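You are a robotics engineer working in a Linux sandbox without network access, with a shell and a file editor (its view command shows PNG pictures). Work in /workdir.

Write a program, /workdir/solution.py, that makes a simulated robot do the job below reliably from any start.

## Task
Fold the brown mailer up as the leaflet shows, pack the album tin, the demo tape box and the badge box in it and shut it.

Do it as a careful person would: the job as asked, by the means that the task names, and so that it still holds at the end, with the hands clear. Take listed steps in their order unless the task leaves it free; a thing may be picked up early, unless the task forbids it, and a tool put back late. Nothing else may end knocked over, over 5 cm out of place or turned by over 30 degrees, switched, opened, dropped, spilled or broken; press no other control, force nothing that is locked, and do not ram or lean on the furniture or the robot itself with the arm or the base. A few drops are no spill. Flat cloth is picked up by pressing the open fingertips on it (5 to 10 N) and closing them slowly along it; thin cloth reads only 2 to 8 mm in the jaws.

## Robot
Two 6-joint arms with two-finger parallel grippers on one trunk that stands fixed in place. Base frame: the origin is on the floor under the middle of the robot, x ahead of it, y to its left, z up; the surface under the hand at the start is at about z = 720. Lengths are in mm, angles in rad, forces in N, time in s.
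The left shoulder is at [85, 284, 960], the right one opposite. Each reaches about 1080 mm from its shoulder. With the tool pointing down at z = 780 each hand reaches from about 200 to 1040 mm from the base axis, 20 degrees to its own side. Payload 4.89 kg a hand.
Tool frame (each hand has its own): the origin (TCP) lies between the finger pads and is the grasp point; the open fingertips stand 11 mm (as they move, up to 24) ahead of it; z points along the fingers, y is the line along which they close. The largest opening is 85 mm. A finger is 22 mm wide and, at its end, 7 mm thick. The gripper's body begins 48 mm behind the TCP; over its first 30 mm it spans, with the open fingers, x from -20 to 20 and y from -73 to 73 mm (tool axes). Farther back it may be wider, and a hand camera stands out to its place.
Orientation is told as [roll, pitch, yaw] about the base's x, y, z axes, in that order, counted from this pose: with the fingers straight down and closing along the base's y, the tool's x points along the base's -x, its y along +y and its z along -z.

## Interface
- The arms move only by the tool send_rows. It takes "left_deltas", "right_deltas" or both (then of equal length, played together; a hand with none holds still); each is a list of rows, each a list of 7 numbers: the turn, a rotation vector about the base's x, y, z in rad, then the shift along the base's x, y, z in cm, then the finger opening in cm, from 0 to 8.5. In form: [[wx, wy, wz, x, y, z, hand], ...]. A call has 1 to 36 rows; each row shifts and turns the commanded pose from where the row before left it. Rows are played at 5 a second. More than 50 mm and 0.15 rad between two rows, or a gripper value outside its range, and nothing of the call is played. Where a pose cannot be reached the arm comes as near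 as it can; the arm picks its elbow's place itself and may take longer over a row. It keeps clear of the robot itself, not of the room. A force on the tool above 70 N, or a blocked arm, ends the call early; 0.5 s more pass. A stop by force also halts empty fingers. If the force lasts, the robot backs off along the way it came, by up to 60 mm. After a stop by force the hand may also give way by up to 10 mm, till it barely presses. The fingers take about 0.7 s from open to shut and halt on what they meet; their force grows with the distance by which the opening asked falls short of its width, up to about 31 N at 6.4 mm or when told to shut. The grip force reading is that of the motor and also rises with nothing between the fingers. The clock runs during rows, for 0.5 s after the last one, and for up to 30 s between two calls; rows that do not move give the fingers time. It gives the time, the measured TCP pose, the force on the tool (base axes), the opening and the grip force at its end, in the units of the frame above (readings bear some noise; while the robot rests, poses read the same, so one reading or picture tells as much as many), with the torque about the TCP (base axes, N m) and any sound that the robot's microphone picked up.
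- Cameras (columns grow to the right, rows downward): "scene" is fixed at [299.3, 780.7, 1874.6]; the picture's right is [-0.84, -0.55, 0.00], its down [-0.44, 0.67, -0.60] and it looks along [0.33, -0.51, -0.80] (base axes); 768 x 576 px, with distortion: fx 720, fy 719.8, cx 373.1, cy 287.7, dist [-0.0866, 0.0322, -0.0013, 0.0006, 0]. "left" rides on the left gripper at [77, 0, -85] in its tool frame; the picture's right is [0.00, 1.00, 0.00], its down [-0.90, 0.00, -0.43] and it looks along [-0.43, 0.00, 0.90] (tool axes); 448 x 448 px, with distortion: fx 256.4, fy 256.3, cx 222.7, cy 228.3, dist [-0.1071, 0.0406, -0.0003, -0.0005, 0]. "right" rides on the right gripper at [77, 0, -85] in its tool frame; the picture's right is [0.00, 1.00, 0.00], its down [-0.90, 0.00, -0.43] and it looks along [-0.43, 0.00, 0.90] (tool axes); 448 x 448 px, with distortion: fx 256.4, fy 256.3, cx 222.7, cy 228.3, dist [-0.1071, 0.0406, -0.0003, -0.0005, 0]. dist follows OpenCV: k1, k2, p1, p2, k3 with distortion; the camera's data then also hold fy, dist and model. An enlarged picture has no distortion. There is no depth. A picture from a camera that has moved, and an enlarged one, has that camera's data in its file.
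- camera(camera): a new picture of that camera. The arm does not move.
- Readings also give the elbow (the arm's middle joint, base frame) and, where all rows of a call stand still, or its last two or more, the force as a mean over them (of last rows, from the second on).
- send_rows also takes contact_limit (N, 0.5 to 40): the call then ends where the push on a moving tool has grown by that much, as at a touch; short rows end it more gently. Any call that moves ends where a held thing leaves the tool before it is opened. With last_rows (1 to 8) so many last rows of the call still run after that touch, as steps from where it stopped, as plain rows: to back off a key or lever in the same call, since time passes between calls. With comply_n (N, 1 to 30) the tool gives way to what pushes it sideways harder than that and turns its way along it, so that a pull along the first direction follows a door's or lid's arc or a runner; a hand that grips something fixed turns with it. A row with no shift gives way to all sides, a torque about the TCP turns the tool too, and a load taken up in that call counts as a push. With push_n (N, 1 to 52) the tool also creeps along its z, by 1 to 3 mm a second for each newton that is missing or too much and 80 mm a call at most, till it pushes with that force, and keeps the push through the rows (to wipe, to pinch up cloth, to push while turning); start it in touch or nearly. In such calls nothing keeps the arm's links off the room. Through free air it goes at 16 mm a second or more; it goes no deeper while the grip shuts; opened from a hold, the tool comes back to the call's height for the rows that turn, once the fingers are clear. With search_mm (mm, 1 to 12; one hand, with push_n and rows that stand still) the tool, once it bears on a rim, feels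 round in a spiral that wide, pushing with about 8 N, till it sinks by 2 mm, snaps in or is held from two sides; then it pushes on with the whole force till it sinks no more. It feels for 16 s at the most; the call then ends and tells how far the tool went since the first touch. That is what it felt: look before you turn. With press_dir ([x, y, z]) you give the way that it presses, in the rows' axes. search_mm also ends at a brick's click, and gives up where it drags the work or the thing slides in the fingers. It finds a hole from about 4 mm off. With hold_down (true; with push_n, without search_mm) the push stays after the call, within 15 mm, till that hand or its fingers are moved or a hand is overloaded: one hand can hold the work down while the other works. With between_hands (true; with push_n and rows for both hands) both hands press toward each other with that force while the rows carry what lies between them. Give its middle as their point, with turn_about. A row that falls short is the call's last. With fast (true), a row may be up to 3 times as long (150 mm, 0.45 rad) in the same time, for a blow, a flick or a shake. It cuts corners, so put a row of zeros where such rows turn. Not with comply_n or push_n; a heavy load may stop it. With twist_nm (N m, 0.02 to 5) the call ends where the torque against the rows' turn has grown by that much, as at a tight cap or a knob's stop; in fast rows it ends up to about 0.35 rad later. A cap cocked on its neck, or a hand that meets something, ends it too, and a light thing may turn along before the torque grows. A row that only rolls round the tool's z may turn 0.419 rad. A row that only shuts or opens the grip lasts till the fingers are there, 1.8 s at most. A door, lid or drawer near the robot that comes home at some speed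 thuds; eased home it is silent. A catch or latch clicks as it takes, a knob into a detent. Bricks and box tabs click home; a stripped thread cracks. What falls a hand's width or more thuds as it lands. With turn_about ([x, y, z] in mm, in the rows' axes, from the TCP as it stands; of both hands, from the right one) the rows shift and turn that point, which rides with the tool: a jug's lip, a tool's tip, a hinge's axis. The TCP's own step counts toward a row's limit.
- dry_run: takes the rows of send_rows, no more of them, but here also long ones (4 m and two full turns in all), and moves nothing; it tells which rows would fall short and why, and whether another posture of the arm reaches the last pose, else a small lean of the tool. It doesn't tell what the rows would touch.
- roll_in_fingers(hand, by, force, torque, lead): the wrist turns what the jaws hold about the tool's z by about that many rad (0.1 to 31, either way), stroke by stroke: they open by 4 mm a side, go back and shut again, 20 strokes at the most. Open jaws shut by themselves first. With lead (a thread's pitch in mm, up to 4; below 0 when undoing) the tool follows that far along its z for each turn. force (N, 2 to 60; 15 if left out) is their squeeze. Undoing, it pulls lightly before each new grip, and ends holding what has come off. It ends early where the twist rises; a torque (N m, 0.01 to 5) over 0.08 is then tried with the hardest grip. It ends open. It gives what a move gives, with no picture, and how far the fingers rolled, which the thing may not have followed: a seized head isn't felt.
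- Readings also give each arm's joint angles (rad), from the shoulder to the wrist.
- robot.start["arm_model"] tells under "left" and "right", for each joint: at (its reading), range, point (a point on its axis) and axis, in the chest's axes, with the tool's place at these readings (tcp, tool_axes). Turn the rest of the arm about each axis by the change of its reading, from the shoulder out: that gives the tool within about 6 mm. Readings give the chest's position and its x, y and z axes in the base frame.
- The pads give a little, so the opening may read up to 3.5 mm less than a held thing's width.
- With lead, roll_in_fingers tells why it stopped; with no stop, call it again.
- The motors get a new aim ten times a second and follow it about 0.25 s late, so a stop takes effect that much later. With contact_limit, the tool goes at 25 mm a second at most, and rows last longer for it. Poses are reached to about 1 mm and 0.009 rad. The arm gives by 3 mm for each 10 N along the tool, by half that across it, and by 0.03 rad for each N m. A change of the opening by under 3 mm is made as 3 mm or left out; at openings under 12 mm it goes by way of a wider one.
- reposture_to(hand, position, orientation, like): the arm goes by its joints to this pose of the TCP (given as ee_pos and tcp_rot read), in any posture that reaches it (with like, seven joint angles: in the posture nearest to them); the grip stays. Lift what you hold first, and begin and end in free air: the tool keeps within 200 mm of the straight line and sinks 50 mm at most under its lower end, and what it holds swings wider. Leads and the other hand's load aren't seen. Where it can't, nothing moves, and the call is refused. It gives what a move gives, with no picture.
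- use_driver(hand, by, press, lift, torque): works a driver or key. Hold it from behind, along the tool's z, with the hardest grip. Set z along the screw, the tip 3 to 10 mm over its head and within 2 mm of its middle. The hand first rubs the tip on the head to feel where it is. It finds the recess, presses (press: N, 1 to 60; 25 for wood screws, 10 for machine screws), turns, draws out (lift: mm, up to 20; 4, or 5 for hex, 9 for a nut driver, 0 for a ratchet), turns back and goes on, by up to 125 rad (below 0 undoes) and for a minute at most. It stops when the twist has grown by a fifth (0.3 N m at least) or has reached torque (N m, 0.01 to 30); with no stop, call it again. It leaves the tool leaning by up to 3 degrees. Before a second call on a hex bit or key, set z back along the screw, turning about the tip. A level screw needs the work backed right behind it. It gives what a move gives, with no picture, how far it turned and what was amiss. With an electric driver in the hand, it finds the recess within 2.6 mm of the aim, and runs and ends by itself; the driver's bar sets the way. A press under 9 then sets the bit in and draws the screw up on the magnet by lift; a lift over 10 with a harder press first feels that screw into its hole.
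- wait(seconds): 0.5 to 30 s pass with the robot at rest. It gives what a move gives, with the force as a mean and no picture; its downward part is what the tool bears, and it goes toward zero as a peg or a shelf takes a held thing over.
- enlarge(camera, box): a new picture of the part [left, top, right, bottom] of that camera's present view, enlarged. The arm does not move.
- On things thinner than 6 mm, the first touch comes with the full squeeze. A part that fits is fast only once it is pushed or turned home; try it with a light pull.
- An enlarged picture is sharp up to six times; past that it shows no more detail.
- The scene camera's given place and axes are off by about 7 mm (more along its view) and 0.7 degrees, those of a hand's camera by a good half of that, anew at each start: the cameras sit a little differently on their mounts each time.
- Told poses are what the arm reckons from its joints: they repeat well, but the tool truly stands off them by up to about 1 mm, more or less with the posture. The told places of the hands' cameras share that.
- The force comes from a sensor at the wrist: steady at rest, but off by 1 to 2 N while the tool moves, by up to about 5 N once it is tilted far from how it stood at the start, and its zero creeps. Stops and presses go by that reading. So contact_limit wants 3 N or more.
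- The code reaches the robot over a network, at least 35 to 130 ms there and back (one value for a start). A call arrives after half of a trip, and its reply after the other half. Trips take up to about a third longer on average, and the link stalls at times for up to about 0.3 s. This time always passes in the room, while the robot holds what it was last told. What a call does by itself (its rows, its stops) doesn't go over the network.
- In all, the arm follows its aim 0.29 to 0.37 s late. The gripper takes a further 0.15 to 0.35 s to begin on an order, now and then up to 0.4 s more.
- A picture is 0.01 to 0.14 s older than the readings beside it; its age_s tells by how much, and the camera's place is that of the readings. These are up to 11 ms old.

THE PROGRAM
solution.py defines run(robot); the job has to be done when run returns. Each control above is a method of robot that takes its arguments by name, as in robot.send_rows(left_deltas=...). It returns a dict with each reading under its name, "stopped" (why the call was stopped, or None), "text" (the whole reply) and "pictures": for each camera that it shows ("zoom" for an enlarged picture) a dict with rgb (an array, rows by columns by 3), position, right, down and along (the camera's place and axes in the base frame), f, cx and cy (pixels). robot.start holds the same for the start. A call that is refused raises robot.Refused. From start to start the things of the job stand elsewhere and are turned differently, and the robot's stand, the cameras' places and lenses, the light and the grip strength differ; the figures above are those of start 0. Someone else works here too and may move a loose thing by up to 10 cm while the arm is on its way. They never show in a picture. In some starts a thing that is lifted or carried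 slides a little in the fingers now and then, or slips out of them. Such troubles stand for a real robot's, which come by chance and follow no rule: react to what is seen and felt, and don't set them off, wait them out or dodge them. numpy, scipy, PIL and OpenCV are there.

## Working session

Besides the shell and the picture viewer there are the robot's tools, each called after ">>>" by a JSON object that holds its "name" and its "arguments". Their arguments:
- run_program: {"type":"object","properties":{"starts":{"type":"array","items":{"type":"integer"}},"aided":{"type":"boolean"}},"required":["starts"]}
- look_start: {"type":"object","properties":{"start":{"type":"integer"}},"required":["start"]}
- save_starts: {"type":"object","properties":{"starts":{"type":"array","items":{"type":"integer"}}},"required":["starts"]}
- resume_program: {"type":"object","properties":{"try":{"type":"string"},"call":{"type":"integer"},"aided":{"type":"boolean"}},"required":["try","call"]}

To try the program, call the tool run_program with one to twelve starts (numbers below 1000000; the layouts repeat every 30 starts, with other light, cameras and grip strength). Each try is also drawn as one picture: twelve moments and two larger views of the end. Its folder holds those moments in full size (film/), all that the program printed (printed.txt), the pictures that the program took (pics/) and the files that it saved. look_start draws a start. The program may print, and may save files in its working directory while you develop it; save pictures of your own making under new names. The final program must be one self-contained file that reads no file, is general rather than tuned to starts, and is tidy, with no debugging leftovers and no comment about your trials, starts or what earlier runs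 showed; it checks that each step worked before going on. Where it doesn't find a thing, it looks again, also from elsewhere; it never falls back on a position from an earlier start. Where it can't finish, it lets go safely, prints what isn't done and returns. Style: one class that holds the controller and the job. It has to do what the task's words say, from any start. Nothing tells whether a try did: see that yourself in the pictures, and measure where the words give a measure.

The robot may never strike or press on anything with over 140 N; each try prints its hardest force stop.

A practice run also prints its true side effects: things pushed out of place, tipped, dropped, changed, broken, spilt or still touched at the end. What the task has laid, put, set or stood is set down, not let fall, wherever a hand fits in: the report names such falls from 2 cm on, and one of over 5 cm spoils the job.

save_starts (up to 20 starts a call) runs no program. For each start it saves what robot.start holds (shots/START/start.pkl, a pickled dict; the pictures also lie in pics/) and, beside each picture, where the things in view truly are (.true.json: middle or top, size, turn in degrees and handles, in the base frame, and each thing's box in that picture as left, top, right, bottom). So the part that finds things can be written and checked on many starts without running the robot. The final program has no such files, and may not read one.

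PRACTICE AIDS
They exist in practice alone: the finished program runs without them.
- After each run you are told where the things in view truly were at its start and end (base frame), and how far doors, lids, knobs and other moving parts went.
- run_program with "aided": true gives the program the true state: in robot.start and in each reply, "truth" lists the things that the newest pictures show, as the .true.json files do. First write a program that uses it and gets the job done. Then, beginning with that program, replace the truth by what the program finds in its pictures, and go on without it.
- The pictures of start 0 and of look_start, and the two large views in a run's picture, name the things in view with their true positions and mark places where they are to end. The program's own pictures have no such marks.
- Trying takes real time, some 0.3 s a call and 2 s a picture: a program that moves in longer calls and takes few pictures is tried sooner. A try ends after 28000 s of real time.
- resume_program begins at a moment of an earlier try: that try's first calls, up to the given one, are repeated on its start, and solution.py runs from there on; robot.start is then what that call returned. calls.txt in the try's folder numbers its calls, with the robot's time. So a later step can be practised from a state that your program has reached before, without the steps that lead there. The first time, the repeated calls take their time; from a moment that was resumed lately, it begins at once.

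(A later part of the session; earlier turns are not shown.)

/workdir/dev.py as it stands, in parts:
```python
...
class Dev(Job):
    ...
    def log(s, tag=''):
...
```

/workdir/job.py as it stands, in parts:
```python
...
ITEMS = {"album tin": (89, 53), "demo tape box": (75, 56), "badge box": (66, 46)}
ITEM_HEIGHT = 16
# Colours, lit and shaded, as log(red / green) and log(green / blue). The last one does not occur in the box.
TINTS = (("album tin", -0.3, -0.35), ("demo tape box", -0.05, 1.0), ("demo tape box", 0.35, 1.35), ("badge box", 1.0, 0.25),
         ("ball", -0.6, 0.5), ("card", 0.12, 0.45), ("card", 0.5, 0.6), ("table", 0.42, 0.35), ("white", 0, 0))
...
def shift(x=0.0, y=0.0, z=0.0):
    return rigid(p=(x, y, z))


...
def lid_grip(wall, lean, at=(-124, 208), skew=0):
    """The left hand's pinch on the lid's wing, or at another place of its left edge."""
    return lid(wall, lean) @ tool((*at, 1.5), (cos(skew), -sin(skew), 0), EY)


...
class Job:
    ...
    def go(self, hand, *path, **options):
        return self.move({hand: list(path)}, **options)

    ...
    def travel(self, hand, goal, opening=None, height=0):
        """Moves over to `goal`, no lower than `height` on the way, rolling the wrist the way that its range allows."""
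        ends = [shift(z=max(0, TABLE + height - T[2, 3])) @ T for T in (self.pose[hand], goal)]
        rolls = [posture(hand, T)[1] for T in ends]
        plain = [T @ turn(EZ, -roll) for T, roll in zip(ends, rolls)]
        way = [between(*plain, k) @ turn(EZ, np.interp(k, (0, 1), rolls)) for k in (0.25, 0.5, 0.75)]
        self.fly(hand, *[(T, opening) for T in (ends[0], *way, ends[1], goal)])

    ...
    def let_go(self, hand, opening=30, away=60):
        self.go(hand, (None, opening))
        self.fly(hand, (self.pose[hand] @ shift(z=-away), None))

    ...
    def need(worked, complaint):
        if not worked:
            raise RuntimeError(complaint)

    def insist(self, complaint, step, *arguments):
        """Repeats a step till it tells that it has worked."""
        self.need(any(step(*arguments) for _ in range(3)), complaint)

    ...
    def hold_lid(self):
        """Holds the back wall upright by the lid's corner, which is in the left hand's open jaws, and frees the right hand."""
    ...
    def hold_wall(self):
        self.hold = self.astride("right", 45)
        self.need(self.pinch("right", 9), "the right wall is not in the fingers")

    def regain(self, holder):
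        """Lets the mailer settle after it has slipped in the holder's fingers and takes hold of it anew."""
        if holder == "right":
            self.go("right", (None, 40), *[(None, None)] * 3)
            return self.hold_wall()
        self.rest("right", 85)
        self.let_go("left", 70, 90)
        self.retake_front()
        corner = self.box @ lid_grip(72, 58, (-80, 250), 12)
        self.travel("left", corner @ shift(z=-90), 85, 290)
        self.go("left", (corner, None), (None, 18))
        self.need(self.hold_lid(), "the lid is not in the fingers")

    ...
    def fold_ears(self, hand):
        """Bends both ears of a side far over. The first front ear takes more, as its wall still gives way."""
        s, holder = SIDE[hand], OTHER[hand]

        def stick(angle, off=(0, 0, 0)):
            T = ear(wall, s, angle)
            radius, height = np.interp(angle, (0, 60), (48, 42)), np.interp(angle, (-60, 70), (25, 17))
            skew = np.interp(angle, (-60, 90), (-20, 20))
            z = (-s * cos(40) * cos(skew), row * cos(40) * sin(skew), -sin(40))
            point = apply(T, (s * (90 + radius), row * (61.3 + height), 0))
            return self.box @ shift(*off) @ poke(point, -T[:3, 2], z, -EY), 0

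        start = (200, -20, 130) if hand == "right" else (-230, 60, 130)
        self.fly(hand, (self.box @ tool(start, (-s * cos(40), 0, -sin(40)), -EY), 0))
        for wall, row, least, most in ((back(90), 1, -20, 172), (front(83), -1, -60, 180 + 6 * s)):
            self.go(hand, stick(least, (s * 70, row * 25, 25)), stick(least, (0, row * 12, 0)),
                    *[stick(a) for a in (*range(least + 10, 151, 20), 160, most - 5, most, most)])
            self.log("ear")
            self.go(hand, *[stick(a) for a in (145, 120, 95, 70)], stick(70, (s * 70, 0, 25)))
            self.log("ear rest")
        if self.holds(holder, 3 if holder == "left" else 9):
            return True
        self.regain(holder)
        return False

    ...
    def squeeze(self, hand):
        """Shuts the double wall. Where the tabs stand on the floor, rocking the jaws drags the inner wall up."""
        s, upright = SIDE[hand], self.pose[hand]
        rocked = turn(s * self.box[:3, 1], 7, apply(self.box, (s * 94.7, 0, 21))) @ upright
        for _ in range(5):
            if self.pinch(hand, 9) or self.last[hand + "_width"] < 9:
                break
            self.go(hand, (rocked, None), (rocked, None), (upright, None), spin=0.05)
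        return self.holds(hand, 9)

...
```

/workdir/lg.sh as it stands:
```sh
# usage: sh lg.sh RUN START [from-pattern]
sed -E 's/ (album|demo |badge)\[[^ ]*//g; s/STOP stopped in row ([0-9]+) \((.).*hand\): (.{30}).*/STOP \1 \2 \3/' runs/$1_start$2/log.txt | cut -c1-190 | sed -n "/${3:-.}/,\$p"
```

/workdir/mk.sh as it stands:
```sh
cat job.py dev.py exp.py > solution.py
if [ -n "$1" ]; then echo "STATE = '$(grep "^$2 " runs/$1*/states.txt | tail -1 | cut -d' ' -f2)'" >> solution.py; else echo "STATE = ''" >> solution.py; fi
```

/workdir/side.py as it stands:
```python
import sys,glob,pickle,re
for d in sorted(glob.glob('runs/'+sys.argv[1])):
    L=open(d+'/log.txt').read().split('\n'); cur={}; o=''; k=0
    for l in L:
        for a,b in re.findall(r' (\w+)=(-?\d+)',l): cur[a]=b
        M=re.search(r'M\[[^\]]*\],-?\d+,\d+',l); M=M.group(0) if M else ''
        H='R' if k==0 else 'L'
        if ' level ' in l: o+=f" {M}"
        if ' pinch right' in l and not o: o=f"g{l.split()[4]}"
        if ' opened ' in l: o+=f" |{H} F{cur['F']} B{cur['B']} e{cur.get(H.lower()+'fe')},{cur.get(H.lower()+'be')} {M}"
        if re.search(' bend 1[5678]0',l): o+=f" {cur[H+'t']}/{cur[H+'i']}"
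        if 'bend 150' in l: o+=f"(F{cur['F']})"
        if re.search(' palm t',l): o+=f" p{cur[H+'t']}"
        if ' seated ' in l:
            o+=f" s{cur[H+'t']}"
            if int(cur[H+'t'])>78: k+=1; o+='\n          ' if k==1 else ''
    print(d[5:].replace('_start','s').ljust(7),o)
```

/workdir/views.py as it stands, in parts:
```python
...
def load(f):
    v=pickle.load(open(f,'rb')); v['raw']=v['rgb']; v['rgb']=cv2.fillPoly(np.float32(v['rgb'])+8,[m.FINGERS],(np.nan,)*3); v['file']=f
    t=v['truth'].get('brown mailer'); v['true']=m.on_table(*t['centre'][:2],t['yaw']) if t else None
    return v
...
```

>>> {"name": "run_program", "arguments": {"starts": [12,15,17,18,1,2,5,33], "aided": true}}

```text
start 12: the program ran to its end; ended at 613 s after 259 calls; force stops 0; side effects: none; picture: runs/051_start12/film.png
truly, at the start (base frame, mm): brown mailer middle [737.0, 179.0, 721.0], turned -60.0 degrees; album tin middle [608.0, -70.0, 728.0], turned 91.0 degrees; brown mailer inside top [741.0, 181.0, 723.0], turned -60.0 degrees; demo tape box middle [728.0, -101.0, 728.0], turned -46.0 degrees; badge box middle [950.0, 49.0, 728.0], turned 26.0 degrees; brown mailer left inner wall middle [634.0, 361.0, 721.0], turned to 0.0 degrees (shut 90.0, open 0.0); brown mailer left wall top middle [653.0, 327.0, 721.0], turned to 0.0 degrees (shut 90.0, open 0.0); brown mailer left outer wall middle [673.0, 292.0, 721.0], turned to 0.0 degrees (shut 90.0, open 0.0); brown mailer left back ear middle [763.0, 329.0, 721.0], turned to 0.0 degrees (shut 90.0, open 0.0); red-dot key middle [678.0, -205.0, 730.0], turned -87.0 degrees; black-dot key middle [673.0, -270.0, 730.0], turned -92.0 degrees; brown mailer left front ear middle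 [595.0, 234.0, 721.0], turned to -0.0 degrees (shut 90.0, open 0.0); brown mailer left lid wing middle [852.0, 371.0, 721.0], turned to 0.0 degrees (shut 90.0, open 0.0); sharp key middle [643.0, -350.0, 736.0], turned -87.0 degrees; brown mailer back wall middle [822.0, 228.0, 721.0], turned to -0.0 degrees (shut 90.0, open 0.0); sharp key middle [643.0, -400.0, 736.0], turned -92.0 degrees
truly, at the end (base frame, mm): brown mailer middle [667.0, 248.0, 721.0], turned -92.0 degrees; brown mailer right wall top middle [664.0, 157.0, 795.0], turned to 86.8 degrees (shut 90.0, open 0.0); brown mailer right front ear middle [630.0, 159.0, 757.0], turned to 89.6 degrees (shut 90.0, open 0.0); brown mailer right outer wall middle [664.0, 154.0, 758.0], turned to 89.6 degrees (shut 90.0, open 0.0); brown mailer right lid wing middle [665.0, 166.0, 766.0], turned to 90.5 degrees (shut 90.0, open 0.0); brown mailer right inner wall middle [664.0, 161.0, 759.0], turned to 92.6 degrees (shut 90.0, open 0.0); brown mailer lid middle [668.0, 248.0, 794.0], turned to 89.9 degrees (shut 90.0, open 0.0); brown mailer left wall top middle [670.0, 338.0, 795.0], turned to 89.1 degrees (shut 90.0, open 0.0); brown mailer back wall middle [728.0, 246.0, 758.0], turned to 91.0 degrees (shut 90.0, open 0.0); brown mailer left lid wing middle [671.0, 330.0, 766.0], turned to 89.7 degrees (shut 90.0, open 0.0); brown mailer left inner wall middle [670.0, 334.0, 759.0], turned to 90.3 degrees (shut 90.0, open 0.0); brown mailer tuck flap middle [608.0, 249.0, 760.0], turned to 89.8 degrees (shut 90.0, open 0.0); brown mailer front wall middle [605.0, 250.0, 758.0], turned to 89.3 degrees (shut 90.0, open 0.0); brown mailer left outer wall middle [670.0, 341.0, 758.0], turned to 89.6 degrees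 (shut 90.0, open 0.0); red-dot key middle [678.0, -205.0, 730.0], turned -87.0 degrees; black-dot key middle [673.0, -270.0, 730.0], turned -92.0 degrees
truly, parts that move: brown mailer left inner wall turns from 90 (shut) to 0 (open) degrees: 0 at the start, 0 to 106.9 on the way, 90.3 at the end; brown mailer left wall top turns from 90 (shut) to 0 (open) degrees: 0 at the start, 0 to 99.6 on the way, 89.1 at the end; brown mailer left outer wall turns from 90 (shut) to 0 (open) degrees: 0 at the start, 0 to 90.3 on the way, 89.6 at the end; brown mailer left back ear turns from 90 (shut) to 0 (open) degrees: 0 at the start, -1.4 to 171.8 on the way, 89.6 at the end; brown mailer left front ear turns from 90 (shut) to 0 (open) degrees: -0 at the start, -78.8 to 170.1 on the way, 89.5 at the end; brown mailer left lid wing turns from 90 (shut) to 0 (open) degrees: 0 at the start, -0.3 to 172 on the way, 89.7 at the end; brown mailer back wall turns from 90 (shut) to 0 (open) degrees: -0 at the start, -0.1 to 135.9 on the way, 91 at the end; brown mailer front wall turns from 90 (shut) to 0 (open) degrees: 0 at the start, 0 to 161.8 on the way, 89.3 at the end
The mailer is folded, packed and shut.

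start 15: the program ran to its end; ended at 666 s after 283 calls; force stops 0; side effects: none; picture: runs/051_start15/film.png
truly, at the start (base frame, mm): brown mailer middle [698.0, 200.0, 721.0], turned -98.0 degrees; album tin middle [899.0, -115.0, 728.0], turned 175.0 degrees; brown mailer inside top [702.0, 199.0, 723.0], turned -98.0 degrees; demo tape box middle [1016.0, 41.0, 728.0], turned -158.0 degrees; badge box middle [777.0, -70.0, 728.0], turned -174.0 degrees; brown mailer left front ear middle [618.0, 330.0, 721.0], turned to -0.0 degrees (shut 90.0, open 0.0); brown mailer left outer wall middle [716.0, 329.0, 721.0], turned to 0.0 degrees (shut 90.0, open 0.0); brown mailer left wall top middle [721.0, 368.0, 721.0], turned to 0.0 degrees (shut 90.0, open 0.0); brown mailer left inner wall middle [726.0, 407.0, 721.0], turned to 0.0 degrees (shut 90.0, open 0.0); brown mailer front wall middle [601.0, 213.0, 721.0], turned to 0.0 degrees (shut 90.0, open 0.0); brown mailer left back ear middle [810.0, 303.0, 721.0], turned to 0.0 degrees (shut 90.0, open 0.0); brown mailer back wall middle [795.0, 187.0, 721.0], turned to -0.0 degrees (shut 90.0, open 0.0); brown mailer right front ear middle [586.0, 96.0, 721.0], turned to -0.0 degrees (shut 90.0, open 0.0); brown mailer left lid wing middle [906.0, 282.0, 721.0], turned to 0.0 degrees (shut 90.0, open 0.0); red-dot key middle [728.0, -255.0, 730.0], turned -87.0 degrees; brown mailer right outer wall middle [680.0, 71.0, 721.0], turned to 0.0 degrees (shut 90.0, open 0.0)
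truly, at the end (base frame, mm): brown mailer middle [693.0, 217.0, 721.0], turned -92.0 degrees; brown mailer right wall top middle [690.0, 127.0, 795.0], turned to 85.4 degrees (shut 90.0, open 0.0); brown mailer right front ear middle [655.0, 128.0, 757.0], turned to 89.6 degrees (shut 90.0, open 0.0); brown mailer right outer wall middle [690.0, 124.0, 758.0], turned to 89.6 degrees (shut 90.0, open 0.0); brown mailer right lid wing middle [690.0, 135.0, 767.0], turned to 90.7 degrees (shut 90.0, open 0.0); brown mailer right inner wall middle [690.0, 131.0, 759.0], turned to 94.0 degrees (shut 90.0, open 0.0); brown mailer lid middle [694.0, 217.0, 794.0], turned to 89.6 degrees (shut 90.0, open 0.0); brown mailer left wall top middle [697.0, 307.0, 795.0], turned to 88.7 degrees (shut 90.0, open 0.0); brown mailer back wall middle [754.0, 215.0, 758.0], turned to 91.0 degrees (shut 90.0, open 0.0); brown mailer left lid wing middle [697.0, 299.0, 767.0], turned to 89.7 degrees (shut 90.0, open 0.0); brown mailer left inner wall middle [697.0, 303.0, 759.0], turned to 90.8 degrees (shut 90.0, open 0.0); brown mailer tuck flap middle [634.0, 219.0, 760.0], turned to 90.1 degrees (shut 90.0, open 0.0); brown mailer front wall middle [631.0, 220.0, 758.0], turned to 89.2 degrees (shut 90.0, open 0.0); brown mailer left outer wall middle [697.0, 311.0, 758.0], turned to 89.6 degrees (shut 90.0, open 0.0); red-dot key middle [728.0, -255.0, 730.0], turned -87.0 degrees; black-dot key middle [723.0, -320.0, 730.0], turned -92.0 degrees
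truly, parts that move: brown mailer left front ear turns from 90 (shut) to 0 (open) degrees: -0 at the start, -78.8 to 169.7 on the way, 89.5 at the end; brown mailer left outer wall turns from 90 (shut) to 0 (open) degrees: 0 at the start, 0 to 90.3 on the way, 89.6 at the end; brown mailer left wall top turns from 90 (shut) to 0 (open) degrees: 0 at the start, 0 to 99.7 on the way, 88.7 at the end; brown mailer left inner wall turns from 90 (shut) to 0 (open) degrees: 0 at the start, 0 to 109.7 on the way, 90.8 at the end; brown mailer front wall turns from 90 (shut) to 0 (open) degrees: 0 at the start, 0 to 161.7 on the way, 89.2 at the end; brown mailer left back ear turns from 90 (shut) to 0 (open) degrees: 0 at the start, -0.9 to 172 on the way, 89.6 at the end; brown mailer back wall turns from 90 (shut) to 0 (open) degrees: -0 at the start, -0.1 to 135 on the way, 91 at the end; brown mailer right front ear turns from 90 (shut) to 0 (open) degrees: -0 at the start, -78.8 to 168 on the way, 89.6 at the end
The mailer is folded, packed and shut.

start 17: the program ran to its end; ended at 635 s after 263 calls; force stops 0; side effects: none; picture: runs/051_start17/film.png
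truly, at the start (base frame, mm): brown mailer middle [718.0, 253.0, 721.0], turned -72.0 degrees; album tin middle [647.0, 5.0, 728.0], turned 86.0 degrees; brown mailer inside top [722.0, 254.0, 723.0], turned -72.0 degrees; demo tape box middle [901.0, -11.0, 728.0], turned -98.0 degrees; badge box middle [654.0, -141.0, 728.0], turned 158.0 degrees; brown mailer left front ear middle [590.0, 335.0, 721.0], turned to -0.0 degrees (shut 90.0, open 0.0); brown mailer left outer wall middle [678.0, 376.0, 721.0], turned to 0.0 degrees (shut 90.0, open 0.0); brown mailer left wall top middle [666.0, 414.0, 721.0], turned to 0.0 degrees (shut 90.0, open 0.0); brown mailer front wall middle [625.0, 222.0, 721.0], turned to 0.0 degrees (shut 90.0, open 0.0); brown mailer left inner wall middle [653.0, 451.0, 721.0], turned to 0.0 degrees (shut 90.0, open 0.0); brown mailer left back ear middle [774.0, 394.0, 721.0], turned to 0.0 degrees (shut 90.0, open 0.0); red-dot key middle [728.0, -255.0, 730.0], turned -87.0 degrees; brown mailer back wall middle [811.0, 283.0, 721.0], turned to -0.0 degrees (shut 90.0, open 0.0); brown mailer right front ear middle [662.0, 111.0, 721.0], turned to -0.0 degrees (shut 90.0, open 0.0); black-dot key middle [723.0, -320.0, 730.0], turned -92.0 degrees; brown mailer right outer wall middle [758.0, 129.0, 721.0], turned to 0.0 degrees (shut 90.0, open 0.0)
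truly, at the end (base frame, mm): brown mailer middle [699.0, 215.0, 721.0], turned -92.0 degrees; brown mailer right wall top middle [696.0, 125.0, 795.0], turned to 85.2 degrees (shut 90.0, open 0.0); brown mailer right front ear middle [662.0, 126.0, 757.0], turned to 89.6 degrees (shut 90.0, open 0.0); brown mailer right outer wall middle [696.0, 122.0, 758.0], turned to 89.6 degrees (shut 90.0, open 0.0); brown mailer right lid wing middle [697.0, 134.0, 766.0], turned to 90.8 degrees (shut 90.0, open 0.0); brown mailer right inner wall middle [696.0, 129.0, 759.0], turned to 94.2 degrees (shut 90.0, open 0.0); brown mailer lid middle [699.0, 215.0, 793.0], turned to 90.1 degrees (shut 90.0, open 0.0); brown mailer left wall top middle [701.0, 306.0, 795.0], turned to 88.9 degrees (shut 90.0, open 0.0); brown mailer back wall middle [760.0, 214.0, 758.0], turned to 90.9 degrees (shut 90.0, open 0.0); brown mailer left lid wing middle [702.0, 297.0, 766.0], turned to 90.3 degrees (shut 90.0, open 0.0); brown mailer left inner wall middle [701.0, 302.0, 759.0], turned to 90.5 degrees (shut 90.0, open 0.0); brown mailer tuck flap middle [640.0, 217.0, 759.0], turned to 89.6 degrees (shut 90.0, open 0.0); brown mailer front wall middle [637.0, 217.0, 758.0], turned to 89.3 degrees (shut 90.0, open 0.0); brown mailer left outer wall middle [701.0, 309.0, 758.0], turned to 89.6 degrees (shut 90.0, open 0.0); red-dot key middle [728.0, -255.0, 730.0], turned -87.0 degrees; black-dot key middle [723.0, -320.0, 730.0], turned -92.0 degrees
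truly, parts that move: brown mailer left front ear turns from 90 (shut) to 0 (open) degrees: -0 at the start, -78.8 to 171.7 on the way, 89.5 at the end; brown mailer left outer wall turns from 90 (shut) to 0 (open) degrees: 0 at the start, 0 to 90.3 on the way, 89.6 at the end; brown mailer left wall top turns from 90 (shut) to 0 (open) degrees: 0 at the start, 0 to 99.5 on the way, 88.9 at the end; brown mailer front wall turns from 90 (shut) to 0 (open) degrees: 0 at the start, -0.1 to 161.8 on the way, 89.3 at the end; brown mailer left inner wall turns from 90 (shut) to 0 (open) degrees: 0 at the start, 0 to 103.3 on the way, 90.5 at the end; brown mailer left back ear turns from 90 (shut) to 0 (open) degrees: 0 at the start, -1.6 to 172 on the way, 89.6 at the end; brown mailer back wall turns from 90 (shut) to 0 (open) degrees: -0 at the start, -0 to 136.5 on the way, 90.9 at the end; brown mailer right front ear turns from 90 (shut) to 0 (open) degrees: -0 at the start, -78.8 to 168.6 on the way, 89.6 at the end
The mailer is folded, packed and shut.

start 18: the program ran to its end; ended at 636 s after 255 calls; force stops 0; side effects: none; picture: runs/051_start18/film.png
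truly, at the start (base frame, mm): brown mailer middle [707.0, 262.0, 721.0], turned -74.0 degrees; album tin middle [778.0, -88.0, 728.0], turned 127.0 degrees; brown mailer inside top [711.0, 263.0, 723.0], turned -74.0 degrees; demo tape box middle [991.0, 32.0, 728.0], turned 142.0 degrees; badge box middle [662.0, -81.0, 728.0], turned -93.0 degrees; brown mailer left wall top middle [660.0, 425.0, 721.0], turned to 0.0 degrees (shut 90.0, open 0.0); brown mailer left outer wall middle [671.0, 387.0, 721.0], turned to 0.0 degrees (shut 90.0, open 0.0); brown mailer left front ear middle [582.0, 348.0, 721.0], turned to -0.0 degrees (shut 90.0, open 0.0); brown mailer left inner wall middle [650.0, 463.0, 721.0], turned to 0.0 degrees (shut 90.0, open 0.0); brown mailer left back ear middle [768.0, 402.0, 721.0], turned to 0.0 degrees (shut 90.0, open 0.0); brown mailer front wall middle [614.0, 235.0, 721.0], turned to 0.0 degrees (shut 90.0, open 0.0); brown mailer back wall middle [802.0, 289.0, 721.0], turned to -0.0 degrees (shut 90.0, open 0.0); red-dot key middle [728.0, -255.0, 730.0], turned -87.0 degrees; brown mailer left lid wing middle [864.0, 421.0, 721.0], turned to 0.0 degrees (shut 90.0, open 0.0); black-dot key middle [723.0, -320.0, 730.0], turned -92.0 degrees; brown mailer right front ear middle [647.0, 122.0, 721.0], turned to -0.0 degrees (shut 90.0, open 0.0)
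truly, at the end (base frame, mm): brown mailer middle [703.0, 215.0, 721.0], turned -92.0 degrees; brown mailer right wall top middle [700.0, 125.0, 795.0], turned to 87.0 degrees (shut 90.0, open 0.0); brown mailer right front ear middle [665.0, 127.0, 757.0], turned to 89.5 degrees (shut 90.0, open 0.0); brown mailer right outer wall middle [699.0, 122.0, 758.0], turned to 89.6 degrees (shut 90.0, open 0.0); brown mailer right lid wing middle [700.0, 134.0, 766.0], turned to 91.0 degrees (shut 90.0, open 0.0); brown mailer right inner wall middle [700.0, 129.0, 759.0], turned to 92.5 degrees (shut 90.0, open 0.0); brown mailer lid middle [704.0, 215.0, 794.0], turned to 89.7 degrees (shut 90.0, open 0.0); brown mailer left wall top middle [707.0, 305.0, 795.0], turned to 88.4 degrees (shut 90.0, open 0.0); brown mailer back wall middle [764.0, 213.0, 758.0], turned to 91.0 degrees (shut 90.0, open 0.0); brown mailer left lid wing middle [707.0, 297.0, 766.0], turned to 90.2 degrees (shut 90.0, open 0.0); brown mailer left inner wall middle [707.0, 302.0, 759.0], turned to 91.0 degrees (shut 90.0, open 0.0); brown mailer tuck flap middle [644.0, 218.0, 760.0], turned to 89.9 degrees (shut 90.0, open 0.0); brown mailer front wall middle [641.0, 218.0, 758.0], turned to 89.3 degrees (shut 90.0, open 0.0); brown mailer left outer wall middle [707.0, 309.0, 758.0], turned to 89.6 degrees (shut 90.0, open 0.0); red-dot key middle [728.0, -255.0, 730.0], turned -87.0 degrees; trackball ball middle [926.0, -143.0, 744.0], turned -8.0 degrees
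truly, parts that move: brown mailer left wall top turns from 90 (shut) to 0 (open) degrees: 0 at the start, 0 to 99.6 on the way, 88.4 at the end; brown mailer left outer wall turns from 90 (shut) to 0 (open) degrees: 0 at the start, 0 to 90.3 on the way, 89.6 at the end; brown mailer left front ear turns from 90 (shut) to 0 (open) degrees: -0 at the start, -78.8 to 168.4 on the way, 89.5 at the end; brown mailer left inner wall turns from 90 (shut) to 0 (open) degrees: 0 at the start, 0 to 109.7 on the way, 91 at the end; brown mailer left back ear turns from 90 (shut) to 0 (open) degrees: 0 at the start, -2 to 172 on the way, 89.6 at the end; brown mailer front wall turns from 90 (shut) to 0 (open) degrees: 0 at the start, -0.1 to 161.8 on the way, 89.3 at the end; brown mailer back wall turns from 90 (shut) to 0 (open) degrees: -0 at the start, -0.1 to 136.7 on the way, 91 at the end; brown mailer left lid wing turns from 90 (shut) to 0 (open) degrees: 0 at the start, -0.8 to 172 on the way, 90.2 at the end
The mailer is folded, packed and shut.

start 1: the program ran to its end; ended at 626 s after 258 calls; force stops 0; side effects: none; picture: runs/051_start1/film.png
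truly, at the start (base frame, mm): brown mailer middle [702.0, 146.0, 721.0], turned -74.0 degrees; album tin middle [628.0, -320.0, 728.0], turned 76.0 degrees; brown mailer inside top [706.0, 147.0, 723.0], turned -74.0 degrees; demo tape box middle [833.0, -222.0, 728.0], turned 51.0 degrees; badge box middle [653.0, -194.0, 728.0], turned 57.0 degrees; brown mailer left front ear middle [577.0, 232.0, 721.0], turned to -0.0 degrees (shut 90.0, open 0.0); red-dot key middle [678.0, -405.0, 730.0], turned -87.0 degrees; brown mailer front wall middle [608.0, 118.0, 721.0], turned to 0.0 degrees (shut 90.0, open 0.0); black-dot key middle [673.0, -470.0, 730.0], turned -92.0 degrees; brown mailer left outer wall middle [666.0, 270.0, 721.0], turned to 0.0 degrees (shut 90.0, open 0.0); brown mailer left wall top middle [655.0, 309.0, 721.0], turned to 0.0 degrees (shut 90.0, open 0.0); brown mailer left inner wall middle [644.0, 346.0, 721.0], turned to 0.0 degrees (shut 90.0, open 0.0); purple-dot key middle [848.0, -405.0, 730.0], turned -88.0 degrees; sharp key middle [643.0, -550.0, 736.0], turned -87.0 degrees; yellow-dot key middle [848.0, -470.0, 730.0], turned -93.0 degrees; brown mailer right front ear middle [642.0, 6.0, 721.0], turned to -0.0 degrees (shut 90.0, open 0.0)
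truly, at the end (base frame, mm): brown mailer middle [677.0, 242.0, 721.0], turned -91.0 degrees; brown mailer right wall top middle [675.0, 152.0, 795.0], turned to 87.3 degrees (shut 90.0, open 0.0); brown mailer right front ear middle [641.0, 153.0, 757.0], turned to 89.6 degrees (shut 90.0, open 0.0); brown mailer right outer wall middle [675.0, 149.0, 758.0], turned to 89.6 degrees (shut 90.0, open 0.0); brown mailer right lid wing middle [675.0, 161.0, 767.0], turned to 90.7 degrees (shut 90.0, open 0.0); brown mailer right inner wall middle [675.0, 156.0, 759.0], turned to 92.1 degrees (shut 90.0, open 0.0); brown mailer lid middle [677.0, 242.0, 794.0], turned to 89.5 degrees (shut 90.0, open 0.0); brown mailer left wall top middle [679.0, 333.0, 795.0], turned to 89.7 degrees (shut 90.0, open 0.0); brown mailer back wall middle [738.0, 241.0, 758.0], turned to 91.0 degrees (shut 90.0, open 0.0); brown mailer left lid wing middle [679.0, 324.0, 767.0], turned to 90.4 degrees (shut 90.0, open 0.0); brown mailer left inner wall middle [679.0, 329.0, 759.0], turned to 89.7 degrees (shut 90.0, open 0.0); brown mailer tuck flap middle [618.0, 244.0, 760.0], turned to 90.2 degrees (shut 90.0, open 0.0); brown mailer front wall middle [615.0, 244.0, 758.0], turned to 89.3 degrees (shut 90.0, open 0.0); brown mailer left outer wall middle [679.0, 336.0, 758.0], turned to 89.6 degrees (shut 90.0, open 0.0); trackball ball middle [952.0, -195.0, 744.0], turned -4.0 degrees; odds dish middle [952.0, -195.0, 729.0], turned 7.0 degrees
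truly, parts that move: brown mailer left front ear turns from 90 (shut) to 0 (open) degrees: -0 at the start, -78.8 to 170.8 on the way, 89.5 at the end; brown mailer front wall turns from 90 (shut) to 0 (open) degrees: 0 at the start, 0 to 161.9 on the way, 89.3 at the end; brown mailer left outer wall turns from 90 (shut) to 0 (open) degrees: 0 at the start, -0.1 to 90.3 on the way, 89.6 at the end; brown mailer left wall top turns from 90 (shut) to 0 (open) degrees: 0 at the start, 0 to 99.5 on the way, 89.7 at the end; brown mailer left inner wall turns from 90 (shut) to 0 (open) degrees: 0 at the start, 0 to 99.5 on the way, 89.7 at the end; brown mailer right front ear turns from 90 (shut) to 0 (open) degrees: -0 at the start, -78.8 to 171.2 on the way, 89.6 at the end; brown mailer left back ear turns from 90 (shut) to 0 (open) degrees: 0 at the start, -1.7 to 172 on the way, 89.6 at the end; brown mailer back wall turns from 90 (shut) to 0 (open) degrees: -0 at the start, -0.1 to 136.7 on the way, 91 at the end
The mailer is folded, packed and shut.

start 2: the program ran to its end; ended at 252 s after 98 calls; force stops 0; side effects: none; picture: runs/051_start2/film.png
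truly, at the start (base frame, mm): brown mailer middle [718.0, 122.0, 721.0], turned -77.0 degrees; album tin middle [668.0, -172.0, 728.0], turned 34.0 degrees; brown mailer inside top [722.0, 123.0, 723.0], turned -77.0 degrees; demo tape box middle [915.0, -23.0, 728.0], turned 175.0 degrees; badge box middle [886.0, -139.0, 728.0], turned 17.0 degrees; brown mailer left front ear middle [598.0, 216.0, 721.0], turned to -0.0 degrees (shut 90.0, open 0.0); brown mailer front wall middle [622.0, 101.0, 721.0], turned to 0.0 degrees (shut 90.0, open 0.0); brown mailer left outer wall middle [690.0, 249.0, 721.0], turned to 0.0 degrees (shut 90.0, open 0.0); red-dot key middle [728.0, -255.0, 730.0], turned -87.0 degrees; brown mailer left wall top middle [681.0, 288.0, 721.0], turned to 0.0 degrees (shut 90.0, open 0.0); brown mailer left inner wall middle [672.0, 326.0, 721.0], turned to 0.0 degrees (shut 90.0, open 0.0); brown mailer right front ear middle [649.0, -14.0, 721.0], turned to -0.0 degrees (shut 90.0, open 0.0); black-dot key middle [723.0, -320.0, 730.0], turned -92.0 degrees; sharp key middle [693.0, -400.0, 736.0], turned -87.0 degrees; brown mailer right inner wall middle [763.0, -82.0, 721.0], turned to 0.0 degrees (shut 90.0, open 0.0); brown mailer right wall top middle [755.0, -44.0, 721.0], turned to 0.0 degrees (shut 90.0, open 0.0)
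truly, at the end (base frame, mm): brown mailer middle [662.0, 258.0, 721.0], turned -83.0 degrees; brown mailer inside top [666.0, 258.0, 723.0], turned -83.0 degrees; demo tape box middle [915.0, -23.0, 728.0], turned 175.0 degrees; badge box middle [886.0, -139.0, 728.0], turned 17.0 degrees; brown mailer left lid wing middle [800.0, 385.0, 817.0], turned to -0.0 degrees (shut 90.0, open 0.0); brown mailer right front ear middle [636.0, 163.0, 759.0], turned to 87.8 degrees (shut 90.0, open 0.0); brown mailer left back ear middle [730.0, 385.0, 749.0], turned to -1.0 degrees (shut 90.0, open 0.0); brown mailer front wall middle [597.0, 250.0, 758.0], turned to 84.0 degrees (shut 90.0, open 0.0); brown mailer right back ear middle [733.0, 175.0, 766.0], turned to 87.9 degrees (shut 90.0, open 0.0); brown mailer right outer wall middle [678.0, 129.0, 722.0], turned to 0.0 degrees (shut 90.0, open 0.0); brown mailer lid middle [813.0, 276.0, 817.0], turned to -14.9 degrees (shut 90.0, open 0.0); brown mailer right wall top middle [683.0, 89.0, 722.0], turned to 0.9 degrees (shut 90.0, open 0.0); brown mailer left wall top middle [642.0, 426.0, 722.0], turned to 0.0 degrees (shut 90.0, open 0.0); brown mailer left outer wall middle [646.0, 387.0, 722.0], turned to 0.0 degrees (shut 90.0, open 0.0); brown mailer left inner wall middle [637.0, 465.0, 722.0], turned to -0.0 degrees (shut 90.0, open 0.0); brown mailer right inner wall middle [688.0, 50.0, 723.0], turned to 1.0 degrees (shut 90.0, open 0.0)
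truly, parts that move: brown mailer left front ear turns from 90 (shut) to 0 (open) degrees: -0 at the start, -78.8 to -0 on the way, -38.6 at the end; brown mailer front wall turns from 90 (shut) to 0 (open) degrees: 0 at the start, 0 to 161.8 on the way, 84 at the end; brown mailer left outer wall turns from 90 (shut) to 0 (open) degrees: 0 at the start, 0 to 0.4 on the way, 0 at the end; brown mailer left wall top turns from 90 (shut) to 0 (open) degrees: 0 at the start, 0 to 0 on the way, 0 at the end; brown mailer left inner wall turns from 90 (shut) to 0 (open) degrees: 0 at the start, 0 to 0 on the way, -0 at the end; brown mailer right front ear turns from 90 (shut) to 0 (open) degrees: -0 at the start, -78.8 to 171.6 on the way, 87.8 at the end; brown mailer right inner wall turns from 90 (shut) to 0 (open) degrees: 0 at the start, 0 to 4.4 on the way, 1 at the end; brown mailer right wall top turns from 90 (shut) to 0 (open) degrees: 0 at the start, 0 to 5 on the way, 0.9 at the end
Stopped: the lid is not in the fingers. Not done: the side walls, packing, the lid's flap and wings, shutting the lid.

start 5: the program ran to its end; ended at 673 s after 279 calls; force stops 0; side effects: none; picture: runs/051_start5/film.png
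truly, at the start (base frame, mm): brown mailer middle [655.0, 257.0, 721.0], turned -76.0 degrees; album tin middle [661.0, -116.0, 728.0], turned -106.0 degrees; brown mailer inside top [659.0, 258.0, 723.0], turned -76.0 degrees; demo tape box middle [912.0, -58.0, 728.0], turned 14.0 degrees; badge box middle [881.0, 108.0, 728.0], turned 65.0 degrees; red-dot key middle [678.0, -205.0, 730.0], turned -87.0 degrees; brown mailer left inner wall middle [603.0, 460.0, 721.0], turned to 0.0 degrees (shut 90.0, open 0.0); brown mailer left wall top middle [612.0, 422.0, 721.0], turned to 0.0 degrees (shut 90.0, open 0.0); black-dot key middle [673.0, -270.0, 730.0], turned -92.0 degrees; brown mailer left outer wall middle [622.0, 383.0, 721.0], turned to 0.0 degrees (shut 90.0, open 0.0); brown mailer right inner wall middle [707.0, 55.0, 721.0], turned to 0.0 degrees (shut 90.0, open 0.0); brown mailer left back ear middle [719.0, 395.0, 721.0], turned to 0.0 degrees (shut 90.0, open 0.0); brown mailer right front ear middle [591.0, 119.0, 721.0], turned to -0.0 degrees (shut 90.0, open 0.0); brown mailer right wall top middle [697.0, 93.0, 721.0], turned to 0.0 degrees (shut 90.0, open 0.0); brown mailer left front ear middle [532.0, 347.0, 721.0], turned to -0.0 degrees (shut 90.0, open 0.0); brown mailer right outer wall middle [687.0, 131.0, 721.0], turned to 0.0 degrees (shut 90.0, open 0.0)
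truly, at the end (base frame, mm): brown mailer right wall top middle [661.0, 162.0, 795.0], turned to 85.5 degrees (shut 90.0, open 0.0); brown mailer right front ear middle [627.0, 164.0, 757.0], turned to 89.6 degrees (shut 90.0, open 0.0); brown mailer right outer wall middle [661.0, 158.0, 758.0], turned to 89.6 degrees (shut 90.0, open 0.0); brown mailer right lid wing middle [663.0, 170.0, 766.0], turned to 90.8 degrees (shut 90.0, open 0.0); brown mailer right inner wall middle [662.0, 166.0, 759.0], turned to 94.0 degrees (shut 90.0, open 0.0); brown mailer lid middle [667.0, 252.0, 793.0], turned to 90.2 degrees (shut 90.0, open 0.0); brown mailer left wall top middle [672.0, 342.0, 795.0], turned to 88.3 degrees (shut 90.0, open 0.0); brown mailer back wall middle [727.0, 248.0, 758.0], turned to 91.0 degrees (shut 90.0, open 0.0); brown mailer left lid wing middle [672.0, 334.0, 766.0], turned to 90.2 degrees (shut 90.0, open 0.0); brown mailer left inner wall middle [671.0, 338.0, 759.0], turned to 91.1 degrees (shut 90.0, open 0.0); brown mailer tuck flap middle [608.0, 255.0, 759.0], turned to 89.5 degrees (shut 90.0, open 0.0); brown mailer front wall middle [605.0, 255.0, 758.0], turned to 89.3 degrees (shut 90.0, open 0.0); brown mailer left outer wall middle [672.0, 345.0, 758.0], turned to 89.6 degrees (shut 90.0, open 0.0); red-dot key middle [678.0, -205.0, 730.0], turned -87.0 degrees; black-dot key middle [673.0, -270.0, 730.0], turned -92.0 degrees; purple-dot key middle [848.0, -205.0, 730.0], turned -88.0 degrees
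truly, parts that move: brown mailer left inner wall turns from 90 (shut) to 0 (open) degrees: 0 at the start, 0 to 109.7 on the way, 91.1 at the end; brown mailer left wall top turns from 90 (shut) to 0 (open) degrees: 0 at the start, 0 to 99.5 on the way, 88.3 at the end; brown mailer left outer wall turns from 90 (shut) to 0 (open) degrees: 0 at the start, 0 to 90.3 on the way, 89.6 at the end; brown mailer right inner wall turns from 90 (shut) to 0 (open) degrees: 0 at the start, 0 to 109.8 on the way, 94 at the end; brown mailer left back ear turns from 90 (shut) to 0 (open) degrees: 0 at the start, -1.9 to 172 on the way, 89.6 at the end; brown mailer right front ear turns from 90 (shut) to 0 (open) degrees: -0 at the start, -78.9 to 170.8 on the way, 89.6 at the end; brown mailer right wall top turns from 90 (shut) to 0 (open) degrees: 0 at the start, 0 to 99.4 on the way, 85.5 at the end; brown mailer left front ear turns from 90 (shut) to 0 (open) degrees: -0 at the start, -78.9 to 168.7 on the way, 89.5 at the end
The mailer is folded, packed and shut.

start 33: the program ran to its end; ended at 587 s after 242 calls; force stops 0; side effects: none; picture: runs/051_start33/film.png
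truly, at the start (base frame, mm): brown mailer middle [693.0, 250.0, 721.0], turned -86.0 degrees; album tin middle [687.0, -98.0, 728.0], turned 117.0 degrees; brown mailer inside top [697.0, 250.0, 723.0], turned -86.0 degrees; demo tape box middle [878.0, -47.0, 728.0], turned -122.0 degrees; badge box middle [793.0, -59.0, 728.0], turned -85.0 degrees; red-dot key middle [678.0, -255.0, 730.0], turned -87.0 degrees; black-dot key middle [673.0, -320.0, 730.0], turned -92.0 degrees; purple-dot key middle [848.0, -255.0, 730.0], turned -88.0 degrees; yellow-dot key middle [848.0, -320.0, 730.0], turned -93.0 degrees; brown mailer left front ear middle [588.0, 360.0, 721.0], turned to -0.0 degrees (shut 90.0, open 0.0); sharp key middle [643.0, -400.0, 736.0], turned -87.0 degrees; brown mailer left wall top middle [680.0, 419.0, 721.0], turned to 0.0 degrees (shut 90.0, open 0.0); brown mailer left inner wall middle [677.0, 458.0, 721.0], turned to 0.0 degrees (shut 90.0, open 0.0); brown mailer left outer wall middle [683.0, 380.0, 721.0], turned to 0.0 degrees (shut 90.0, open 0.0); sharp key middle [643.0, -450.0, 736.0], turned -92.0 degrees; brown mailer front wall middle [596.0, 242.0, 721.0], turned to 0.0 degrees (shut 90.0, open 0.0)
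truly, at the end (base frame, mm): brown mailer middle [666.0, 248.0, 721.0], turned -92.0 degrees; brown mailer right wall top middle [662.0, 158.0, 795.0], turned to 86.0 degrees (shut 90.0, open 0.0); brown mailer right front ear middle [628.0, 159.0, 757.0], turned to 89.6 degrees (shut 90.0, open 0.0); brown mailer right outer wall middle [662.0, 155.0, 758.0], turned to 89.6 degrees (shut 90.0, open 0.0); brown mailer right lid wing middle [663.0, 166.0, 766.0], turned to 90.8 degrees (shut 90.0, open 0.0); brown mailer right inner wall middle [662.0, 162.0, 759.0], turned to 93.4 degrees (shut 90.0, open 0.0); brown mailer lid middle [666.0, 248.0, 794.0], turned to 89.9 degrees (shut 90.0, open 0.0); brown mailer left wall top middle [670.0, 338.0, 795.0], turned to 88.2 degrees (shut 90.0, open 0.0); brown mailer back wall middle [727.0, 246.0, 758.0], turned to 91.0 degrees (shut 90.0, open 0.0); brown mailer left lid wing middle [670.0, 330.0, 766.0], turned to 90.0 degrees (shut 90.0, open 0.0); brown mailer left inner wall middle [669.0, 334.0, 759.0], turned to 91.2 degrees (shut 90.0, open 0.0); brown mailer tuck flap middle [607.0, 250.0, 760.0], turned to 89.8 degrees (shut 90.0, open 0.0); brown mailer front wall middle [604.0, 251.0, 758.0], turned to 89.3 degrees (shut 90.0, open 0.0); brown mailer left outer wall middle [670.0, 342.0, 758.0], turned to 89.6 degrees (shut 90.0, open 0.0); red-dot key middle [678.0, -255.0, 730.0], turned -87.0 degrees; black-dot key middle [673.0, -320.0, 730.0], turned -92.0 degrees
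truly, parts that move: brown mailer left front ear turns from 90 (shut) to 0 (open) degrees: -0 at the start, -78.8 to 168.1 on the way, 89.5 at the end; brown mailer left wall top turns from 90 (shut) to 0 (open) degrees: 0 at the start, 0 to 99.4 on the way, 88.2 at the end; brown mailer left inner wall turns from 90 (shut) to 0 (open) degrees: 0 at the start, 0 to 109.5 on the way, 91.2 at the end; brown mailer left outer wall turns from 90 (shut) to 0 (open) degrees: 0 at the start, 0 to 90.2 on the way, 89.6 at the end; brown mailer front wall turns from 90 (shut) to 0 (open) degrees: 0 at the start, -0.1 to 161.9 on the way, 89.3 at the end; brown mailer left back ear turns from 90 (shut) to 0 (open) degrees: 0 at the start, -1.4 to 172 on the way, 89.6 at the end; brown mailer back wall turns from 90 (shut) to 0 (open) degrees: -0 at the start, -0 to 135.7 on the way, 91 at the end; brown mailer right back ear turns from 90 (shut) to 0 (open) degrees: 0 at the start, -1.4 to 172 on the way, 89.6 at the end
The mailer is folded, packed and shut.
```

```bash
cd /workdir; cp job.py job_051.py; sh lg.sh 051 2 FAULT; echo; sh lg.sh 051 1 FAULT | head -12; python3 side.py '051_start*' 2>&1 | tail -20
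```

```text
#67 FAULT t183 RF[-2,2,1] M[-1,-2,2],-89,0
#70 under t190 RF[-2,-1,1] M[-1,-2,2],-89,0
#72 opened t194 RF[-4,-1,2] M[-1,-3,2],-89,0
#73 bend 150 t200 LF[-1,-3,-2] M[-1,-3,2],-89,0
#74 bend 160 t202 LF[-1,-2,-2] M[-1,-3,2],-89,0 B=90
#75 bend 170 t203 LF[-1,-1,-3] M[-1,-3,2],-89,0 lid=-8
#76 bend 180 t205 M[-1,-3,2],-89,0
#77 pinch right 4.1 27.3 t206 LF[1,-2,1] Rw4.1 M[-2,-3,2],-89,0 rbe=88 rfe=88 Ro=0
   see #85 [662. 256.] [258]/[302] err[-1.4,0.1] -1.2
#88 pinch right 2.7 26.6 t230 M[-2,0,2],-83,0 F=84 B=58 lid=-13
#92 pinch left 0.0 24.9 t242 LF[-0,-2,-2] M[-2,0,2],-83,0 lid=-15 B=53 lbe=-1
#94 level t245 LF[-0,-2,-2] M[-2,0,1],-83,0

#52 FAULT t143 LF[-2,-0,1] M[13,-0,56],-88,22
   see #60 [655. 251.] [122]/[302] err[-0.0,-10.4] 3.4
#63 pinch right 2.9 23.9 t169 M[3,-0,2],-91,0 F=84 Ro=0 Rt=1 Ri=1
#65 rolled t177 LF[-1,-2,2] M[14,-0,55],-91,22 Ro=10 Rt=5 Ri=4
#67 pinch left 2.9 23.1 t180 M[14,-0,56],-91,22
#68 back t186 LF[-2,-3,13] Lerr3 M[3,-1,2],-91,0 lid=-38 rw=1 lbe=-2 B=137 Ro=-1 rbe=-2
#73 pinch left 2.9 23.9 t192 LF[-2,-2,1] M[4,-0,4],-92,2 F=86 lid=-10 B=90 Rt=1
   STOP 4 l the force on the tool changed 
#76 level t196 M[4,-1,1],-92,0 lid=-9 F=84
#78 ear t204 LF[-2,1,2] RF[2,-0,-2] M[4,-0,2],-91,0 rbe=172 lid=-7 rw=-2 Ri=1
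#79 ear rest t206 LF[-2,-1,1] M[4,-2,2],-92,0 lid=-8 rbe=90 rw=-1
#80 ear t211 RF[0,3,-1] M[3,-8,2],-92,0 rfe=171 F=81 lid=-5 B=87
051s1   g24.1 M[4,-1,1],-92,0 |R F87 B89 e89,90 M[4,-4,2],-92,0 99/58(F87) 99/62 98/65 96/66 p81 s88
           |L F88 B90 e88,90 M[-0,-3,2],-91,0 100/48(F88) 100/59 97/65 74/98 p83 s90
051s12  g22.0 M[1,-2,2],-87,0 |R F87 B89 e88,90 M[-0,-3,1],-88,0 99/49(F87) 99/59 97/66 94/69 p82 s87
           |L F88 B89 e88,89 M[1,-3,2],-88,0 100/49(F88) 100/59 98/65 73/100 p82 s89
051s15  g16.8 M[-0,-2,2],-91,0 |R F87 B89 e87,90 M[-1,-4,2],-91,0 99/48(F87) 99/58 98/65 96/67 p80 s86
           |L F88 B89 e88,89 M[-0,-1,3],-91,1 100/47(F88) 100/58 98/64 84/83 p82 s89
051s17  g23.3 M[-1,-1,2],-87,0 |R F87 B90 e87,90 M[-1,-4,2],-88,0 99/50(F87) 99/60 96/66 94/69 p72 s86
           |L F88 B89 e92,89 M[1,-3,2],-87,0 100/50(F88) 100/59 96/67 71/103 p83 s89
051s18  g37.1 M[-0,-1,2],-88,0 |R F87 B90 e89,89 M[-2,-4,2],-88,0 99/48(F87) 99/59 95/69 70/106 p81 s86
           |L F88 B90 e87,90 M[-0,-3,2],-88,0 100/48(F88) 100/59 90/75 69/110 p80 s89
051s2   g26.4 M[-1,-1,2],-89,0 |R F87 B91 e89,89 M[-1,-3,2],-89,0 1/1(F87) 1/1 1/1 1/1 M[-2,0,1],-83,0
051s33  g22.5 M[1,-1,2],-88,0 |R F87 B89 e88,90 M[1,-4,2],-88,0 100/48(F87) 100/59 96/67 80/89 p71 s88
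           |L F88 B89 e87,90 M[0,-3,2],-88,0 99/48(F88) 99/59 97/66 75/96 p80 s88
051s5   g23.1 M[1,-2,2],-88,0 |R F87 B90 e89,90 M[0,-4,2],-88,0 99/49(F87) 99/59 93/71 69/107 p75 s87
           |L F88 B90 e88,90 M[0,-4,2],-88,0 1/1(F88) 1/1 1/1 1/1 |L F88 B90 e87,90 M[0,-3,2],-88,0 100/49(F88) 100/59 96/67 70/106 p82 s88
```

```bash
cd /workdir; python3 - <<'E'
s=open('job.py').read()
def rep(a,b,n=1):
    global s
    assert s.count(a)==n,(a,s.count(a))
    s=s.replace(a,b)
rep("lid_grip(72, 58, (-80, 250), 12)","lid_grip(60, 47, (-80, 250), 12)")
rep("ITEM_HEIGHT = 16\n","ITEM_HEIGHT = 16\nCARD, DOUBLE_WALL = 3, 10\n")
import re
s,n=re.subn(r'(pinch|holds)\((hand|"left"|"right"), 3\)',r'\1(\2, CARD)',s); print(n)
s,n=re.subn(r'(pinch|holds)\((hand|"left"|"right"), 9\)',r'\1(\2, DOUBLE_WALL)',s); print(n)
rep('3 if holder == "left" else 9','CARD if holder == "left" else DOUBLE_WALL')
rep('self.last[hand + "_width"] < 9:','self.last[hand + "_width"] < DOUBLE_WALL:')
open('job.py','w').write(s)
E
cat > exp.py <<'E'
def run(robot):
    self = Dev(robot)
    corner = self.box @ lid_grip(60, 47, (-80, 250), 12)
    self.travel("left", corner @ shift(z=-90), 85, 290); self.log('ready')
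    self.go("left", (corner, None), (None, 18)); self.log('astride')
    self.need(self.hold_lid(), "the lid is not in the fingers")
    self.insist("the right wall does not fold", self.fold_side, "right", 147)
    self.hold_wall()
    self.let_go("left"); self.log('free')
    self.insist("the left ears do not fold", self.fold_ears, "left")
    self.insist("the left wall does not fold", self.fold_side, "left", 95)
E
sh mk.sh 051_start2 88; python3 - <<'E'
import pickle,cv2,numpy as np
a=pickle.load(open('runs/051_start1/view_060.pkl','rb'))['rgb']; b=pickle.load(open('runs/051_start2/view_085.pkl','rb'))['rgb']
cv2.imwrite('tmp/m.png',np.hstack([a,b])[:,:,::-1])
E
```

```text
6
4
```

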